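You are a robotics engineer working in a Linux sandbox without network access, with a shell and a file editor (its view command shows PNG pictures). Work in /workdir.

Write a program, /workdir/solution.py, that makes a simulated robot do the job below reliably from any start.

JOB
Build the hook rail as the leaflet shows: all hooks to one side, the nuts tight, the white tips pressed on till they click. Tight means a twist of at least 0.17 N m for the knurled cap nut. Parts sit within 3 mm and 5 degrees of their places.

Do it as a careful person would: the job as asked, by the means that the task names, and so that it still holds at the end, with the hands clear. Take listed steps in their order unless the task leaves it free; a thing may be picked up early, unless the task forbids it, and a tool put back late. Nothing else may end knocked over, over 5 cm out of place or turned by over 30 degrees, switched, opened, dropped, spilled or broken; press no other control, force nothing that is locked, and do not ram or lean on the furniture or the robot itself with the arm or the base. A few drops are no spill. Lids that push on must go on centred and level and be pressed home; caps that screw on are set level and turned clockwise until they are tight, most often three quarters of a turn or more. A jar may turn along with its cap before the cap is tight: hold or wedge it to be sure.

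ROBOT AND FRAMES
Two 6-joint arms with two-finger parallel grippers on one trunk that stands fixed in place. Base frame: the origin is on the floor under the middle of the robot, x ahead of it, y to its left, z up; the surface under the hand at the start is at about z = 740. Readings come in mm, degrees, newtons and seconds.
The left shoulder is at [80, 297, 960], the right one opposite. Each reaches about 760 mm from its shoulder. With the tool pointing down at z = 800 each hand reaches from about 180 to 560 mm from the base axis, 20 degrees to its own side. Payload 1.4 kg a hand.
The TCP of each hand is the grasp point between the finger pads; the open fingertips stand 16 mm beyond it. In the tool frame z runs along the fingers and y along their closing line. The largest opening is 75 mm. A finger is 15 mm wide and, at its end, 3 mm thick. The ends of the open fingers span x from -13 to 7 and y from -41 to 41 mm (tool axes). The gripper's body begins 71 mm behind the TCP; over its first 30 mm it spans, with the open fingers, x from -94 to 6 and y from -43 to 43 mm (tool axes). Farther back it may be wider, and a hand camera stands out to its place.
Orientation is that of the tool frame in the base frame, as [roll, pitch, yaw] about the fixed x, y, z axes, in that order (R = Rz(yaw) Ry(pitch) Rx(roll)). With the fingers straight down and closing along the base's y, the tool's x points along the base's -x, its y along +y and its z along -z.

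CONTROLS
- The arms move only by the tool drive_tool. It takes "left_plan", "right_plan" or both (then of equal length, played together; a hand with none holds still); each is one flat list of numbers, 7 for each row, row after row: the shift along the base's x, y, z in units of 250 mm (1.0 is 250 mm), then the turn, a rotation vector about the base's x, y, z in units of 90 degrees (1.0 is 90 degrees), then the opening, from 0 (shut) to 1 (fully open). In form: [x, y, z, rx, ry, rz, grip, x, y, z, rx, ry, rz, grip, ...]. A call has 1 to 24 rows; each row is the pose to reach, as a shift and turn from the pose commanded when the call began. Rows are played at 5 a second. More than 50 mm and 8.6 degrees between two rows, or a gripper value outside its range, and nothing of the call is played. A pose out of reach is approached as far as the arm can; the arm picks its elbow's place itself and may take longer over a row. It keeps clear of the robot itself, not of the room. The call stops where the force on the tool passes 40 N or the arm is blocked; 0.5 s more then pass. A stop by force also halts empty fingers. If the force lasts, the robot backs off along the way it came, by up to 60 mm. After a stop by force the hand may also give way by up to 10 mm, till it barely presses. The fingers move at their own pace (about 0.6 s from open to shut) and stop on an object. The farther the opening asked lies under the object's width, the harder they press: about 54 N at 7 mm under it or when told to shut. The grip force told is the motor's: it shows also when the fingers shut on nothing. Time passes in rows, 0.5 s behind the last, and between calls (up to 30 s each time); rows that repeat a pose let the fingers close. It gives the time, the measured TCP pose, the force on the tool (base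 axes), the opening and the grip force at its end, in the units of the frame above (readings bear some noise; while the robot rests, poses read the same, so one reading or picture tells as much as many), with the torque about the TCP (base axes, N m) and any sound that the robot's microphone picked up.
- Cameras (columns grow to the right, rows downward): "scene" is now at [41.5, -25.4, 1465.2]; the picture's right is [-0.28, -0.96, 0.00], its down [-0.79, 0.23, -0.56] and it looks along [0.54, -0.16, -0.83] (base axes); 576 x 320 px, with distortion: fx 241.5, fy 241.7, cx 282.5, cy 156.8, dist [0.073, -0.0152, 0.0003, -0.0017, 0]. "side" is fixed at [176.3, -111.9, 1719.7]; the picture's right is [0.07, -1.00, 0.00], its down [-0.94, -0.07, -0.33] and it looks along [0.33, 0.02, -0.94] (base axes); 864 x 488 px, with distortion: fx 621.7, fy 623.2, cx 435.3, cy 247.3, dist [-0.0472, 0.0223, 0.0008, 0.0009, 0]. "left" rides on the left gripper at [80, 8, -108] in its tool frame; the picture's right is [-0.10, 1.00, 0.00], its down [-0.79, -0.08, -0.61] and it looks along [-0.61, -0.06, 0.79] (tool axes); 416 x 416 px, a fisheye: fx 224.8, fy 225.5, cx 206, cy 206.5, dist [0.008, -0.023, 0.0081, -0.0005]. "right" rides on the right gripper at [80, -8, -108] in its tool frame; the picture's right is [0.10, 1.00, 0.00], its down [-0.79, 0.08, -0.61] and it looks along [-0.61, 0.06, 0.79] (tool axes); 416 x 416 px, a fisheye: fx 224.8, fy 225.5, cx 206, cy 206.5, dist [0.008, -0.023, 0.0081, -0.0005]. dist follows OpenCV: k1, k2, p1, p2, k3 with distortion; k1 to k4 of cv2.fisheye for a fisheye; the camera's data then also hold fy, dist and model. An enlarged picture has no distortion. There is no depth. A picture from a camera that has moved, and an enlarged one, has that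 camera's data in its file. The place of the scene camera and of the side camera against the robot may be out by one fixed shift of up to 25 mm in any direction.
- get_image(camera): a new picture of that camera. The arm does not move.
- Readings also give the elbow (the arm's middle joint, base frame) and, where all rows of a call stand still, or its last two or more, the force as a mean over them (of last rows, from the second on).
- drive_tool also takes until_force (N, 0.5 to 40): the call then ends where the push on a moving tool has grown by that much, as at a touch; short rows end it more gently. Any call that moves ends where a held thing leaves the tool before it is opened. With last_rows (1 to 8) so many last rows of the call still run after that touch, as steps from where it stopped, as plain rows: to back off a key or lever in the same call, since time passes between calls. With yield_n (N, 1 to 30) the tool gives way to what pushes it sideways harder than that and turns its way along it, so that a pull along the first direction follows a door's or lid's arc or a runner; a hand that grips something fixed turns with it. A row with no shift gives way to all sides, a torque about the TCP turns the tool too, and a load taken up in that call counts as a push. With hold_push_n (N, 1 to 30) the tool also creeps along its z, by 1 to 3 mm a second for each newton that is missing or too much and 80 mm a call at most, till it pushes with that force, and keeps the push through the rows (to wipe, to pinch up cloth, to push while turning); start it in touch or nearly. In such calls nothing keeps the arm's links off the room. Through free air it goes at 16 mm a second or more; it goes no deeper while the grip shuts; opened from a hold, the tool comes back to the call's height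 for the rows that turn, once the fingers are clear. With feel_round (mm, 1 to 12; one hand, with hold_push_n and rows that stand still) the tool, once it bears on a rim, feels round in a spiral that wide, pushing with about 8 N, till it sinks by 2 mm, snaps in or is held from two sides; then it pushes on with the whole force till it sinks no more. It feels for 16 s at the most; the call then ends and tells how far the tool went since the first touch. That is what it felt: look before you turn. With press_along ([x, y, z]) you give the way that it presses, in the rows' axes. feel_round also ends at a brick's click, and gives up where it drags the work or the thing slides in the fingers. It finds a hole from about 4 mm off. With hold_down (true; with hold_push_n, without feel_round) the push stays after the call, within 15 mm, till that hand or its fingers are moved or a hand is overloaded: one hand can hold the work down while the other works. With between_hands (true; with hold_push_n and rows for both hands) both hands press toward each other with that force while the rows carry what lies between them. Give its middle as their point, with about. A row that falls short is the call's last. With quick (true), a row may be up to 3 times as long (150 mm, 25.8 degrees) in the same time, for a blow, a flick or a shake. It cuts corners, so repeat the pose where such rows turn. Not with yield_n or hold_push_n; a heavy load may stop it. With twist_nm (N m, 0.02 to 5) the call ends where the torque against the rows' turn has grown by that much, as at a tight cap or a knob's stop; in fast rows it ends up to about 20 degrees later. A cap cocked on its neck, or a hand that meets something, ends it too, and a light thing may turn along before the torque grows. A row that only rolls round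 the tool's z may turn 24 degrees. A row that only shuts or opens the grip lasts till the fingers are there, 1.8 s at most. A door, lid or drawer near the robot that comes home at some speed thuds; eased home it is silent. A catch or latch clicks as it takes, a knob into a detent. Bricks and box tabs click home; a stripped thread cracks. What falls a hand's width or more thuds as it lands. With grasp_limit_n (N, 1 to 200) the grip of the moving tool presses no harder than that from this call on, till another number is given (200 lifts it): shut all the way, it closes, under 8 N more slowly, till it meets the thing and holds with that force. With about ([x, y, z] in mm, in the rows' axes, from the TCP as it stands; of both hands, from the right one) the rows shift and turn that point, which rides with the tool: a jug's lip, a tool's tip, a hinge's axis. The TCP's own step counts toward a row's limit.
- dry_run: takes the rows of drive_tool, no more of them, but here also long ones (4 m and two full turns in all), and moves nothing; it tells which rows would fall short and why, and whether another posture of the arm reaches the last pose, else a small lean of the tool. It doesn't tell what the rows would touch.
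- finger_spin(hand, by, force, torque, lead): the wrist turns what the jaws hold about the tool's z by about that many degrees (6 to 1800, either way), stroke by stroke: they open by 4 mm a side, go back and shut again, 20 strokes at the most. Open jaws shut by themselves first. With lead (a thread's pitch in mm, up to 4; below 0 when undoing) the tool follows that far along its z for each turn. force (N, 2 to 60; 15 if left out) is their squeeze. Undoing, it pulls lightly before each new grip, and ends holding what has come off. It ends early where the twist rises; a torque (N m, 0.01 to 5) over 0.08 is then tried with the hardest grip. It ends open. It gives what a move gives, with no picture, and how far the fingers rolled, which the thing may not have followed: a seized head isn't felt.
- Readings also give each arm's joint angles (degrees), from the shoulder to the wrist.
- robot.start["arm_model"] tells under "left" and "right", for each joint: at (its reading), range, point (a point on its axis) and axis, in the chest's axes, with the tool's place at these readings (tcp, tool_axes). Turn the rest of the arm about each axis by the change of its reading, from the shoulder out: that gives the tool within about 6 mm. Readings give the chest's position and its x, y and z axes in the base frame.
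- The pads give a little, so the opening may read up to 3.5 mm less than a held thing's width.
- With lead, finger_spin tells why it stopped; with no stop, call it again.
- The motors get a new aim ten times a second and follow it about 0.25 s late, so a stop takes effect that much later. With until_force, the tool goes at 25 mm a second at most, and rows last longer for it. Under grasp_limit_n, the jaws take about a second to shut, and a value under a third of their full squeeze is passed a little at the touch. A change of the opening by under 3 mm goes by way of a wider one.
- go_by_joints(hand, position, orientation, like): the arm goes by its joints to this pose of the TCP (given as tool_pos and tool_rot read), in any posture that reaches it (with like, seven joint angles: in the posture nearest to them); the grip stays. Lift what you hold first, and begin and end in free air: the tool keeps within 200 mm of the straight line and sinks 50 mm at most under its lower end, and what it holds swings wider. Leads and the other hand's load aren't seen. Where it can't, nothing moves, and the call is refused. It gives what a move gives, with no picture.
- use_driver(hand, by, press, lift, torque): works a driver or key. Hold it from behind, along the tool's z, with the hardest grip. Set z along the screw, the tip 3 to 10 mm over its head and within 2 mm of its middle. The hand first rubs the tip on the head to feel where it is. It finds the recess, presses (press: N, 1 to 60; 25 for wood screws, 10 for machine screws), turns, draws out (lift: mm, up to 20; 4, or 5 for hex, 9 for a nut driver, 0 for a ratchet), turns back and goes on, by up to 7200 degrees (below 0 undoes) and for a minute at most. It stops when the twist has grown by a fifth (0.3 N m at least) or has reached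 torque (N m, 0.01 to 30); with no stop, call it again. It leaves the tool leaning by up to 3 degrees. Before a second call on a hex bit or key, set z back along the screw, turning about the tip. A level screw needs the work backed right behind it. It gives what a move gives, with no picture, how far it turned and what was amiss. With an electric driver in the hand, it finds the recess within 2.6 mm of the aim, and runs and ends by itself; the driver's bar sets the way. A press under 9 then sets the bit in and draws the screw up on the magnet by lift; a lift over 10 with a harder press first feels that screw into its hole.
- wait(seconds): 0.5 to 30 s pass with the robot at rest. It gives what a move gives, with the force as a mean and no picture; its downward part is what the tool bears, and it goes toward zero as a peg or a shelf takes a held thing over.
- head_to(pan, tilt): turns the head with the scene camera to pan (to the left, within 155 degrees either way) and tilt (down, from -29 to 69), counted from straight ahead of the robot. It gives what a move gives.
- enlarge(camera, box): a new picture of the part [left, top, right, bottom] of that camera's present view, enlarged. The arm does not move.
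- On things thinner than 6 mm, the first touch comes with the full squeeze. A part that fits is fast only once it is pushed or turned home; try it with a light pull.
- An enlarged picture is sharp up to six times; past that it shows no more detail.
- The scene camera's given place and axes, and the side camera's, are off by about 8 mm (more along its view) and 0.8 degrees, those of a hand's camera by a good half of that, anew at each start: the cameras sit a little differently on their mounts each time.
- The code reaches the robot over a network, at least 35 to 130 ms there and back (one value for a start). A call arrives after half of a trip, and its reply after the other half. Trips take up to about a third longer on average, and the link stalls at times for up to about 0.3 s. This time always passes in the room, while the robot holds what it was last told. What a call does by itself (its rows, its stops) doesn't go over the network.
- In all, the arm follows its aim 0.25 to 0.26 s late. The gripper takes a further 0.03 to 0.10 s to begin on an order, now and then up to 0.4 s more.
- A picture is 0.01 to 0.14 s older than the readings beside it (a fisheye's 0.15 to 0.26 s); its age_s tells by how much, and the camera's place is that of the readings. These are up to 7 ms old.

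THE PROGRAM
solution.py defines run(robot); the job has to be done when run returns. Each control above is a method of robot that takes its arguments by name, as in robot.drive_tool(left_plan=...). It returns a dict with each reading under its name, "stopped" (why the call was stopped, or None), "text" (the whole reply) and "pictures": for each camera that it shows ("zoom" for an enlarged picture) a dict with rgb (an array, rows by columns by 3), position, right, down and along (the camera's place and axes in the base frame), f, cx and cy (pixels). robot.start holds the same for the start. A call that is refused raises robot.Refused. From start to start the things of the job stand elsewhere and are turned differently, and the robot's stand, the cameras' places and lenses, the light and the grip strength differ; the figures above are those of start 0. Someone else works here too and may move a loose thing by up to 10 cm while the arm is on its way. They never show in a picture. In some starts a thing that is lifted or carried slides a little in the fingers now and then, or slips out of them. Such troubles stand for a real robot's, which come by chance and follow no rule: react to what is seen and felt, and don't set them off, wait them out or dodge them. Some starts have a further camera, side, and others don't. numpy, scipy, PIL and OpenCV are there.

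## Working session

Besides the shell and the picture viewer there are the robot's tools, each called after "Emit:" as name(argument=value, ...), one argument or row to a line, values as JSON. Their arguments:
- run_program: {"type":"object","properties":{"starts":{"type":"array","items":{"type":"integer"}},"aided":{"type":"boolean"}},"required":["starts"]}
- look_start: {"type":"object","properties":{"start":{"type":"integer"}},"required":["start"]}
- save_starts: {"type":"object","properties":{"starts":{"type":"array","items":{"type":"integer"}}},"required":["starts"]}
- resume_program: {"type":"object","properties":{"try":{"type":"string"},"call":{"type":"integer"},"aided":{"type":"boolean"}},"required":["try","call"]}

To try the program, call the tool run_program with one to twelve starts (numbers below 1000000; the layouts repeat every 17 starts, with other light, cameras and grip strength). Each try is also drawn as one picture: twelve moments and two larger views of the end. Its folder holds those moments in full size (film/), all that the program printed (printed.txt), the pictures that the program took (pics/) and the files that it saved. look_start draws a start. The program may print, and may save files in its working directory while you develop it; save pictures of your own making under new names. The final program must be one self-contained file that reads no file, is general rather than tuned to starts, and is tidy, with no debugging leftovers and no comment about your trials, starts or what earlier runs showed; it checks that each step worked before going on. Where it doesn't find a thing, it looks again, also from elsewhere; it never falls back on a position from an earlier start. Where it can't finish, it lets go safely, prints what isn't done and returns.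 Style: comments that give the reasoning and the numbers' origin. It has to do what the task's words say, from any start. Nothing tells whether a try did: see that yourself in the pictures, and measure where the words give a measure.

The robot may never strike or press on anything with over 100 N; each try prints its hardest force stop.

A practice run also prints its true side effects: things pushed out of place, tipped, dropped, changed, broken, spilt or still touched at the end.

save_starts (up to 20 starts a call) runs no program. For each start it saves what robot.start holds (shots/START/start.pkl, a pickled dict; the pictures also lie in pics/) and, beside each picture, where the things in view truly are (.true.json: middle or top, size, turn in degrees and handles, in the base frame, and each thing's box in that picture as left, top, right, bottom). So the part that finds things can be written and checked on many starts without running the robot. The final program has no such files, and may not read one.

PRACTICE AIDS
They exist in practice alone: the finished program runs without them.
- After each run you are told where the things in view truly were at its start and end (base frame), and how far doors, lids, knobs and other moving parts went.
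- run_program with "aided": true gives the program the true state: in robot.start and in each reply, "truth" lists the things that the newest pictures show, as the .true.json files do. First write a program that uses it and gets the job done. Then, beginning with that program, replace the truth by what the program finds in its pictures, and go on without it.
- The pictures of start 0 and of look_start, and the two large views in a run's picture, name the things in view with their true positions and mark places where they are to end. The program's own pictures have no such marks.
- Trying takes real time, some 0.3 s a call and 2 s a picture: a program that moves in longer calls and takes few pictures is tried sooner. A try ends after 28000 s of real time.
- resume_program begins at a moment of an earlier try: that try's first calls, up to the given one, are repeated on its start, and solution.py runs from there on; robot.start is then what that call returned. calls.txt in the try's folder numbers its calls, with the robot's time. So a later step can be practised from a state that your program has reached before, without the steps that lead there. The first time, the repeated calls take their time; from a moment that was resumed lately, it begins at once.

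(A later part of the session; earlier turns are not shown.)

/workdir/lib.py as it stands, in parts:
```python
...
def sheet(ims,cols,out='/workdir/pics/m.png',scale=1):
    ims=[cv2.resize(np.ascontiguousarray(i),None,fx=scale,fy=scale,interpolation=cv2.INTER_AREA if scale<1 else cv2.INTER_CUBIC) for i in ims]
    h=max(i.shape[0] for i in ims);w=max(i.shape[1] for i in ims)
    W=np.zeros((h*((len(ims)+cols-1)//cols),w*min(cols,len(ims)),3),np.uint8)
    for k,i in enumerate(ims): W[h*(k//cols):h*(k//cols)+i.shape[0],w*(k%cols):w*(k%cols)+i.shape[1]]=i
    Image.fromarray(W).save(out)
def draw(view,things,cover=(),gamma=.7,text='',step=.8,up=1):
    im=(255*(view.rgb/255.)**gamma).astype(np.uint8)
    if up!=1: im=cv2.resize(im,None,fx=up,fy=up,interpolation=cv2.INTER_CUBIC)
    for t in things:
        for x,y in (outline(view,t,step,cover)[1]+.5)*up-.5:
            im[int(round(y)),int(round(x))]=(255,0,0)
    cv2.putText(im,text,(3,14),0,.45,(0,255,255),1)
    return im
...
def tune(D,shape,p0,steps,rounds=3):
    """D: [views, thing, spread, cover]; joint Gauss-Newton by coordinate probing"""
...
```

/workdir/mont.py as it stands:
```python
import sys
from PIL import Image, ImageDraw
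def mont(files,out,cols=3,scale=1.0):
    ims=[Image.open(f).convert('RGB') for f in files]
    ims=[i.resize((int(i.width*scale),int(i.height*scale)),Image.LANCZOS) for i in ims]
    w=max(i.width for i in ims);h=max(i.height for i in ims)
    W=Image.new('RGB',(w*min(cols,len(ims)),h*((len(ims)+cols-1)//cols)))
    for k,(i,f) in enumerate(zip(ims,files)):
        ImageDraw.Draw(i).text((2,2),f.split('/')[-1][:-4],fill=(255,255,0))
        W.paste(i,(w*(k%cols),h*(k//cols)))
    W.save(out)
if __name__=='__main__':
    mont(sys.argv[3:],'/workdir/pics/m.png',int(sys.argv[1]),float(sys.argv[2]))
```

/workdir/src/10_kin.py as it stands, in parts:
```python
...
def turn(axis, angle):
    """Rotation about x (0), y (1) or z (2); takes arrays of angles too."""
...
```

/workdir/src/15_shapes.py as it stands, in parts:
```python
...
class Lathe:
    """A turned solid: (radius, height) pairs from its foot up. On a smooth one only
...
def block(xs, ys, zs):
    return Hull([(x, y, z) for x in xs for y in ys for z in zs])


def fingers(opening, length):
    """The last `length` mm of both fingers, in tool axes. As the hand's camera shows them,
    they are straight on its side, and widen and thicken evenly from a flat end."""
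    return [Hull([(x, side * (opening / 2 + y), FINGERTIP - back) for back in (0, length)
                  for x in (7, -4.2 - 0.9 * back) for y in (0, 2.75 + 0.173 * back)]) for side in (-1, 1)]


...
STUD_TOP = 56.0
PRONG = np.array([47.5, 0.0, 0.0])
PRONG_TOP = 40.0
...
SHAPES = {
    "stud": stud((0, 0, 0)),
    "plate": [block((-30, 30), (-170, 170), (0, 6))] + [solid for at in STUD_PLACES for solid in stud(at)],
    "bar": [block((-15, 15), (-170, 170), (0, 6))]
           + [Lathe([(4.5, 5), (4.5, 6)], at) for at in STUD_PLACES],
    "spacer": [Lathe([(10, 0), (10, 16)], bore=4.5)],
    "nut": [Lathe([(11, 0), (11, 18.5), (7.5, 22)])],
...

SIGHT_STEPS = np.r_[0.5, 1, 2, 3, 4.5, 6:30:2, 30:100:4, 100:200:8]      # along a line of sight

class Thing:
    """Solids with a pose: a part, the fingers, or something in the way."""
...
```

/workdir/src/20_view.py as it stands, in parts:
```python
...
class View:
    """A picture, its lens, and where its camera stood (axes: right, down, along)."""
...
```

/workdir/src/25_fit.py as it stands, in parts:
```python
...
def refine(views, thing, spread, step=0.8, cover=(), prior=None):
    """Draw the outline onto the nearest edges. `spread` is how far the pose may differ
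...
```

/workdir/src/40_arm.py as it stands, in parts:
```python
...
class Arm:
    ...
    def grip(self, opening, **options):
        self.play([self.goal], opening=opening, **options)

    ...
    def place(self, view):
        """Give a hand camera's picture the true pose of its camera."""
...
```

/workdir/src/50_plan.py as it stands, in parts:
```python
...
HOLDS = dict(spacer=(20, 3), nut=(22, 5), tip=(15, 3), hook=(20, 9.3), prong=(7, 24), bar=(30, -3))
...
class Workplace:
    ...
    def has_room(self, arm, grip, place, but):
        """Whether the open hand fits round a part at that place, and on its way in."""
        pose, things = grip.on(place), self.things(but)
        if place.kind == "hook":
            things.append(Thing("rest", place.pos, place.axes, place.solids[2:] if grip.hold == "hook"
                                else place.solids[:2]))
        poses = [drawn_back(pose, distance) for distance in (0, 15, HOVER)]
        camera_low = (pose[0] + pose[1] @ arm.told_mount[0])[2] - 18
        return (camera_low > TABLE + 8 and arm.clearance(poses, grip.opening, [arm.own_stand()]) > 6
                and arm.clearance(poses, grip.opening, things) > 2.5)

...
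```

View /workdir/pics/m.png

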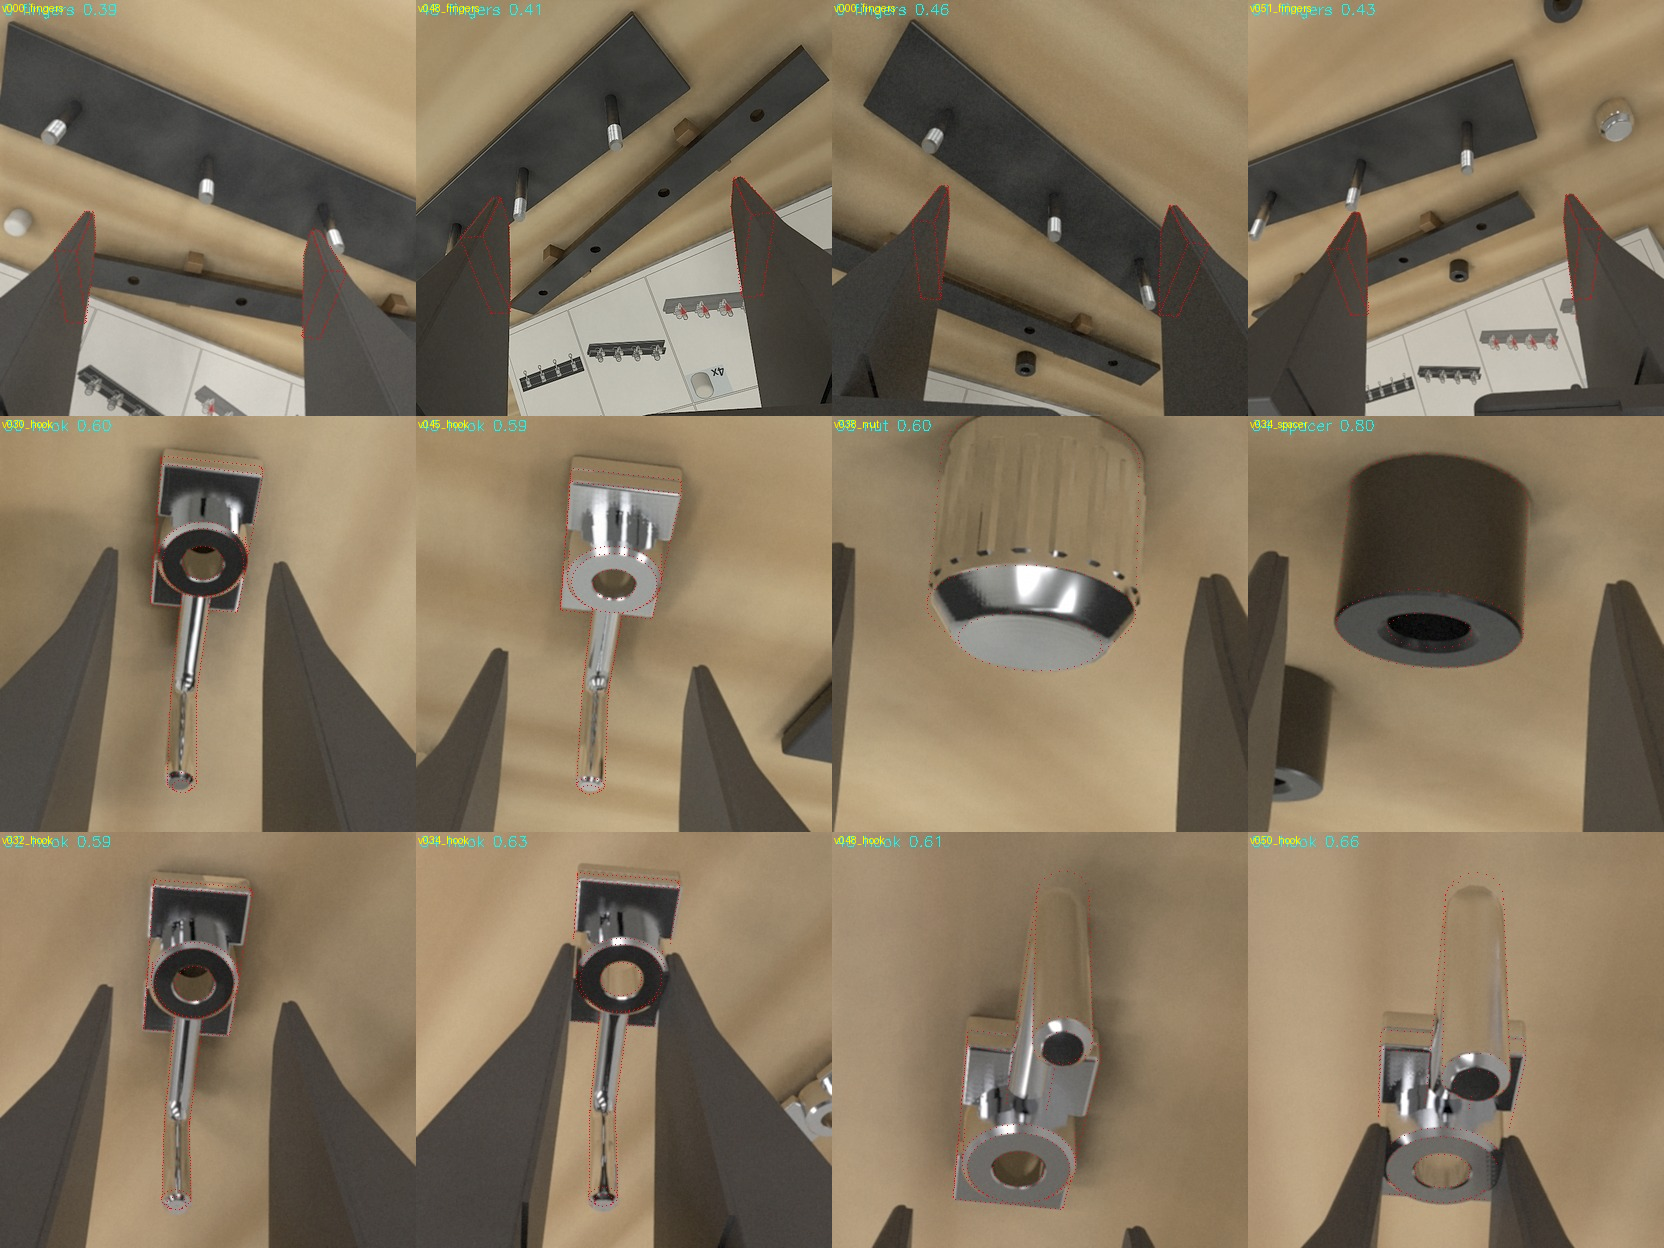

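```bash
cd /workdir && cat >> lib.py <<'E'
def load_view(f):
    d,th,cov=pickle.load(open(f,'rb'));v=View.__new__(View);v.__dict__.update(d)
    return v,[Thing(*t) for t in th if t[0] in SHAPES],cov
E
cat > t.py <<'E'
from lib import *
kind=sys.argv[1];D=[]
for s in (7,14,0):
    fs=sorted(glob.glob(f'runs/008_start{s}/v*_{kind}.pkl'))
    for i,f in enumerate(fs):
        if i%4 not in (1,2): continue
        v,(t,),_=load_view(f);cov=[Thing('f',*v.tool,fingers(HOLDS[kind][0]+14,80))] if s else []
        sp=[3,3,3,.5,.5,2]
        r=refine([v],t,sp,cover=cov)
        if r.match>.4: D.append([[v],r,sp,cov])
print(len(D))
if kind=='nut':
    shape=lambda p:[Lathe([(p[0],0),(p[0],p[1])],smooth=True),Lathe([(p[2],p[3]),(p[4],p[5]),(p[6],22)])];p=tune(D,shape,[10.8,15.5,10.4,17,8,21.5,7.3],[.15,.4,.15,.4,.2,.2,.2],4)
if kind=='spacer':
    shape=lambda p:[Lathe([(10,0),(10,p[0])],bore=p[1])];p=tune(D,shape,[16,5.5],[.2,.2],3)
if kind=='tip':
    shape=lambda p:[Lathe([(p[0],0),(7.5,p[1]),(p[2],p[3]),(p[4],16)],smooth=True)];p=tune(D,shape,[7.5,13,6.6,15,4.5],[.1,.5,.2,.3,.4],4)
if kind=='hook':
    def shape(p): return [Lathe([(10,4),(10,p[0]),(p[1],16)],bore=p[2])]+[block((sg*p[3],sg*p[4]),(-p[5],p[5]),(4,p[6])) for sg in (-1,1)]+[block((sg*15.5,sg*p[4]),(-p[5],p[5]),(0,4)) for sg in (-1,1)]+[Lathe([(p[7],8),(p[7],p[9])],(0,0,p[8]),turn(1,90),smooth=True),Lathe([(p[10],p[8]),(p[10],p[11]-1.2),(p[12],p[11])],(p[9],0,0))]
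    p=tune(D,shape,[15,9,4.5,5,19,11,8,3.5,10,47.5,3.5,40,2.4],[.3,.2,.15,.5,.2,.2,.3,.15,.4,.4,.15,.4,.15],3)
print(kind,[round(e[1].pos[2]-740,1) for e in D],[round(e[1].match,2) for e in D])
sheet([draw(e[0][0],[e[1]],e[3],up=2,step=.6)[:640,130:700] for e in D[:6:2]+D[-1:]],4,f'pics/t_{kind}.png',.75)
E
(python3 t.py hook > /tmp/a.txt 2>&1 & (python3 t.py nut; python3 t.py spacer; python3 t.py tip) > /tmp/b.txt 2>&1; wait; cat /tmp/a.txt /tmp/b.txt | sed 's/np.float64//g'); python3 mont.py 1 1 pics/t_{hook,nut,spacer,tip}.png
```

```text
10
0 [15.    9.    4.65  5.   19.   11.    8.    3.65 10.   46.7   3.5  40.    2.4 ] 0.4101
1 [15.    9.    4.57  5.   18.89 10.89  8.    3.57  9.78 46.7   3.5  40.    2.4 ] 0.4195
2 [15.    9.    4.57  5.45 18.89 10.95  8.    3.57  9.78 46.58  3.5  40.    2.4 ] 0.4248
hook [(-3.5), (-3.2), (-1.9), (-0.1), (-1.5), (-1.1), (-2.0), (-2.4), (-0.7), (0.0)] [(0.61), (0.59), (0.67), (0.81), (0.74), (0.75), (0.67), (0.66), (0.68), (0.68)]
12
0 [10.65 15.1  11.   16.6   8.   21.7   7.3 ] 0.3165
1 [10.73 15.32 11.   16.6   8.   21.7   7.3 ] 0.3333
2 [10.73 15.32 11.   16.6   8.   21.7   7.3 ] 0.3382
3 [10.71 15.25 11.02 16.6   8.   21.63  7.3 ] 0.3416
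nut [(3.0), (2.5), (1.6), (2.2), (2.7), (1.5), (1.1), (0.6), (-3.5), (-4.2), (0.2), (-0.7)] [(0.75), (0.75), (0.65), (0.74), (0.78), (0.74), (0.65), (0.73), (0.68), (0.67), (0.74), (0.74)]
10
0 [16.2  5.7] 0.4764
1 [16.09  5.59] 0.4837
2 [16.15  5.59] 0.4871
spacer [(1.4), (1.8), (-0.0), (0.6), (1.0), (1.5), (-0.6), (-0.2), (-4.3), (-3.8)] [(0.84), (0.87), (0.87), (0.94), (0.86), (0.85), (0.84), (0.94), (0.87), (0.94)]
12
0 [ 7.7 13.   6.  15.   4.1] 0.5124
1 [ 7.64 12.72  6.   14.67  4.1 ] 0.5416
2 [ 7.61 12.72  6.06 14.58  3.98] 0.5518
3 [ 7.6  12.64  6.06 14.58  3.98] 0.5583
tip [(2.4), (2.9), (1.1), (2.1), (0.7), (0.7), (-1.1), (-1.5), (0.3), (-0.0), (2.2), (0.5)] [(0.98), (0.91), (0.57), (0.65), (1.0), (0.98), (1.0), (0.99), (1.0), (0.97), (1.0), (0.97)]
```

View /workdir/pics/m.png

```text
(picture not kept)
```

```bash
cd /workdir && python3 - <<'E'
s=open('src/15_shapes.py').read()
i=s.index('    "spacer":');j=s.index('SIGHT_STEPS =')
s=s[:i]+'''    "spacer": [Lathe([(10, 0), (10, 16)], bore=5.6)],
    "nut": [Lathe([(10.7, 0), (10.9, 15.3)], smooth=True), Lathe([(10.9, 16.6), (8, 21.6), (7.3, 22)])],
    "tip": [Lathe([(7.5, 0), (7.5, 12.6), (6.1, 14.6), (4, 16)], smooth=True)],
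    "hook": [Lathe([(3.5, 8), (3.5, PRONG[0])], (0, 0, 9.8), turn(1, 90), smooth=True),
             Lathe([(3.5, 9.8), (3.5, 38.8), (2.4, PRONG_TOP)], PRONG),
             Lathe([(10, 4), (10, 15), (9, 16)], bore=4.6)]
            + [block((side * inner, side * 19), (-11, 11), zs)
               for side in (-1, 1) for inner, zs in ((5.5, (4, 8)), (15.5, (0, 4)))],
}


'''+s[j:]
s=s.replace("PRONG = np.array([47.5,","PRONG = np.array([47.0,")
open('src/15_shapes.py','w').write(s)
s=open('src/50_plan.py').read()
s=s.replace('''part.solids[2:]''','''part.solids[:2]''').replace('''place.solids[2:] if grip.hold == "hook"
                                else place.solids[:2]''','''place.solids[:2] if grip.hold == "hook"
                                else place.solids[2:]''')
open('src/50_plan.py','w').write(s)
E
for s in 7 14; do grep -E "^(==|look|held|touch|cal 6)" runs/008_start$s/log.txt | sed 's/stopped in row.*got//' | cut -c1-250 | paste -sd' ' | sed 's/==/\n==/g'; done
```

```text
cal 6 19 [ 0.2  0.6  1.   0.2 -1.7 -2.8 -1.9  2.8  8.4 -0.1 -0.3  0.  -0.1  0.3  0.7] [ 427.3 -185.7  740. ] [0.6 0.3 1.  1.2 1.1 0.6 0.5 0.8 1.5 0.6 1.  1.2 0.9 1.4 1.8 1.4 1.8 1.3 0.7] 
== spacer 0 60.00 [269.8  80.5 740. ] 61.20 look1 spacer [5.9 3.8 1.6] 0.65 look2 [ 0.1 -0.3  0.4] 0.75 look3 [ 0.7 -1.5 -0.2] 0.79 held 18.40 [ 0.6  0.5 -0.1] [-0.8 -1.2  0. ] 0.76 touch  [274.3  84.  742.3] 
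== nut 0 30.00 [ 326.  -171.6  740. ] 87.10 look1 nut [-0.1  0.4 -1.8] 0.66 look2 [-0.2 -0.1  1.1] 0.68 look3 [-1.1  0.6  0.6] 0.78 held 20.90 [0.4 1.1 0.8] [-0.1  0.4  0. ] 0.62 touch  [ 325.  -171.1  738.6] 
== tip 0 40.00 [ 283.8 -137.6  740. ] 111.70 look1 tip [ 1.9  2.9 -0.4] 0.91 look2 [0.  0.3 0.5] 0.86 look3 [-0.5  1.  -0.8] 0.80 held 13.30 [ 0.5  0.8 -0.3] [-1.6  0.3  0. ] 1.00 touch  [ 285.  -134.   740.5] 
== hook 0 -64.69 [ 411.2 -439.6  740. ] 133.30 look1 hook [-1.7 -1.4 -2.1] 0.56 look2 [-0.3 -1.6 -1.1] 0.59 look3 [-1.   0.4 -0.3] 0.57 held 20.90 [ 0.5  0.6 -0.1] [ 0.4 -0.2 -0.2] 0.63 touch  [ 407.6 -440.6  737.3] 
== spacer 30 50.00 [394.8  50.8 740. ] 158.40 look1 spacer [ 6.2  1.  -0.4] 0.70 look2 [-1.  -0.   0.8] 0.76 look3 [-0.9  0.9  0.2] 0.77 held 17.60 [-0.5  0.3 -0.8] [-0.5  0.4  0.3] 0.75 touch  [395.8  47.1 741.3] 
== nut 30 60.00 [400.4 196.1 740. ] 182.80 look1 nut [8.7 3.3 1.2] 0.56 look2 [ 0.6 -0.9 -0.4] 0.56 look3 [0.5 0.2 0.1] 0.56 held 20.90 [-0.4  0.  -1.6] [-1.2 -1.   0.7] 0.67 touch  [404.8 190.8 741.4] 
== tip 25 50.00 [389.  111.7 740. ] 207.70 look1 tip [ 0.8 -3.7 -1.6] 0.47 look2 [0.7 0.8 1.4] 0.58 look3 [-0.2 -1.9  0.9] 0.65 held 20.20 [ 0.6  2.8 -2. ] [ 0.2 -0.6 -0.1] 0.57 touch  [384.2 105.2 742. ] 
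== hook 20 271.23 [ 526.1 -471.7  740. ] 229.90 look1 hook [-2.3 -7.3 -0.8] 0.61 look2 [ 0.1 -0.1 -0.6] 0.61 look3 [-0.1  0.5  0.7] 0.71 held 18.70 [-0.1  1.3 -0.3] [-0.2 -0.2 -2.2] 0.66 touch  [ 523.7 -474.9  738.3]
cal 6 18 [ 0.1  0.6 -0.5  0.2 -2.1 -4.3 -3.6 -1.2  3.6 -0.3 -1.   0.2 -0.1  0.2  0.8] [461.6 -61.3 740. ] [0.6 0.2 1.6 2.1 2.3 2.4 0.9 0.9 1.  2.5 2.4 0.9 1.7 0.5 1.2 0.6 1.5 3.1] 
== spacer 0 50.00 [278.7 -19.8 740. ] 67.30 look1 spacer [2.4 3.2 1.7] 0.75 look2 [ 0.1  0.1 -0.2] 0.77 look3 [-0.1 -0.9  0.4] 0.81 held 18.30 [-0.4  0.2  0.6] [-0.5 -0.9  0. ] 0.74 touch  [280.8 -15.7 741. ] 
== nut 0 40.00 [ 302.4 -115.7  740. ] 90.10 look1 nut [ 0.5  1.7 -2. ] 0.59 look2 [-0.  -0.3  0.8] 0.68 look3 [-0.5  1.1 -0.1] 0.74 held 20.30 [-1.3  1.3  1.4] [-0.6  0.1  0. ] 0.73 touch  [ 303.9 -113.   737.2] 
== tip 0 -0.00 [ 409.  -299.4  740. ] 115.30 look1 tip [-1.7  1.3 -0.2] 0.96 look2 [ 0.5 -0.2  0.1] 0.91 look3 [-0.5  1.1  0.5] 0.80 held 13.60 [-0.6  1.1  1.6] [-0.8 -0.4  0. ] 1.00 touch  [ 408.9 -298.3  738.1] 
== hook 0 40.46 [ 435.6 -457.1  740. ] 141.30 look1 hook [14.9 -0.9  0. ] 0.00 look2 [0.  0.2 0.1] 0.00 look3 [0.1 0.1 0.1] 0.00 held 0.00 [-1.   1.9 -0.5] [ 0.2  0.4 -0. ] 0.02 touch None [ 449.4 -455.7  732.2] 
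== spacer 30 50.00 [448.8 150.4 740. ] 165.50 look1 spacer [ 5.7  0.7 -0.3] 0.73 look2 [-0.9 -0.1  0.1] 0.81 look3 [-0.4  0.4 -0. ] 0.74 held 18.60 [-3.4  0.6  1.1] [-0.4  1.6  0.2] 0.77 touch  [452.  150.1 740.6] 
== nut 30 50.00 [391.9 139.8 740. ] 191.90 look1 nut [4.8 3.  0.1] 0.49 look2 [-0.5  0.5 -0.2] 0.58 look3 [-0.5 -0.9  0.1] 0.56 held 20.60 [-1.   1.  -0.5] [-1.1 -0.6  0.6] 0.71 touch  [390.3 136.1 740.7] 
== tip 25 -0.21 [ 408.9 -298.3  740. ] 215.70 look1 tip [-1.3  0.4 -2.1] 0.96 look2 [ 1.2 -0.5 -0.2] 0.80 look3 [ 0.9  0.8 -0.2] 0.88 held 13.60 [-2.5  0.9  1.6] [ 0.4  2.2 -0.1] 1.00 touch  [ 405.2 -297.8  736.4] 
== hook 20 309.63 [ 508.7 -303.6  740. ] 243.10 look1 hook [-2.4 -0.8 -0.5] 0.58 look2 [-0.3  1.  -0.6] 0.61 look3 [ 0.9 -0.4 -0.6] 0.57 held 18.80 [-1.3  0.9  0.5] [-0.4  0.1 -0.3] 0.61 touch  [ 503.8 -300.1  738.5]
```

```bash
cd /workdir && ls -la . src dev && cat build.sh && wc -l src/*.py
```

```text
.:
total 148
drwxr-xr-x  9 agent agent  4096 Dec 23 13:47 .
drwxr-xr-x 22 root  root   4096 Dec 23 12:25 ..
drwxr-xr-x  2 agent agent  4096 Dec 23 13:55 __pycache__
-rwxr-xr-x  1 agent agent   150 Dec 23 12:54 build.sh
-rw-r--r--  1 agent agent  3456 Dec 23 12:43 bund.py
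drwxr-xr-x  2 agent agent  4096 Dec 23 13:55 dev
-rw-r--r--  1 agent agent  2036 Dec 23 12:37 dev0.py
-rw-r--r--  1 agent agent   898 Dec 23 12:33 kin0.py
-rw-r--r--  1 agent agent  1040 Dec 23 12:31 lay.py
-rw-r--r--  1 agent agent  2261 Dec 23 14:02 lib.py
-rw-r--r--  1 agent agent   648 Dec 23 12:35 mont.py
drwxr-xr-x  2 agent agent  4096 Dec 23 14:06 pics
drwxr-xr-x 27 agent agent  4096 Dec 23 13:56 runs
drwxr-xr-x 19 agent agent  4096 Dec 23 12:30 shots
-rw-r--r--  1 agent agent 59037 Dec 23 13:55 solution.py
drwxr-xr-x  2 agent agent  4096 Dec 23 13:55 src
drwxr-xr-x  3 agent agent  4096 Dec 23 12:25 start0
-rw-r--r--  1 agent agent  1531 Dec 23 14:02 t.py
-rw-r--r--  1 agent agent   380 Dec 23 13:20 t2.py
-rw-r--r--  1 agent agent  1829 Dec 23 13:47 tplan.py
-rw-r--r--  1 agent agent  5650 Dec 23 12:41 vis0.py

dev:
total 20
drwxr-xr-x 2 agent agent 4096 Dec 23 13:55 .
drwxr-xr-x 9 agent agent 4096 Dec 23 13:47 ..
-rw-r--r-- 1 agent agent  917 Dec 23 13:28 00_log.py
-rw-r--r-- 1 agent agent 1763 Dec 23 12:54 collect1.py
-rw-r--r-- 1 agent agent  946 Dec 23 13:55 e1.py

src:
total 80
drwxr-xr-x 2 agent agent  4096 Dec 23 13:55 .
drwxr-xr-x 9 agent agent  4096 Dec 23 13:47 ..
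-rw-r--r-- 1 agent agent  4115 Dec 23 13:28 10_kin.py
-rw-r--r-- 1 agent agent  7004 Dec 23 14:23 15_shapes.py
-rw-r--r-- 1 agent agent  2729 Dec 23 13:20 20_view.py
-rw-r--r-- 1 agent agent  6366 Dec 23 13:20 25_fit.py
-rw-r--r-- 1 agent agent  7702 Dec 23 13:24 30_survey.py
-rw-r--r-- 1 agent agent 13303 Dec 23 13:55 40_arm.py
-rw-r--r-- 1 agent agent  8685 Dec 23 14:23 50_plan.py
-rw-r--r-- 1 agent agent  7427 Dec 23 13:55 60_job.py
#!/bin/bash
# build.sh [dev file]: src/*.py (+ dev main) -> solution.py
cd /workdir; cat src/*.py $@ > solution.py; python3 -m py_compile solution.py
  107 src/10_kin.py
  156 src/15_shapes.py
   55 src/20_view.py
  113 src/25_fit.py
  127 src/30_survey.py
  256 src/40_arm.py
  154 src/50_plan.py
  132 src/60_job.py
 1100 total
```

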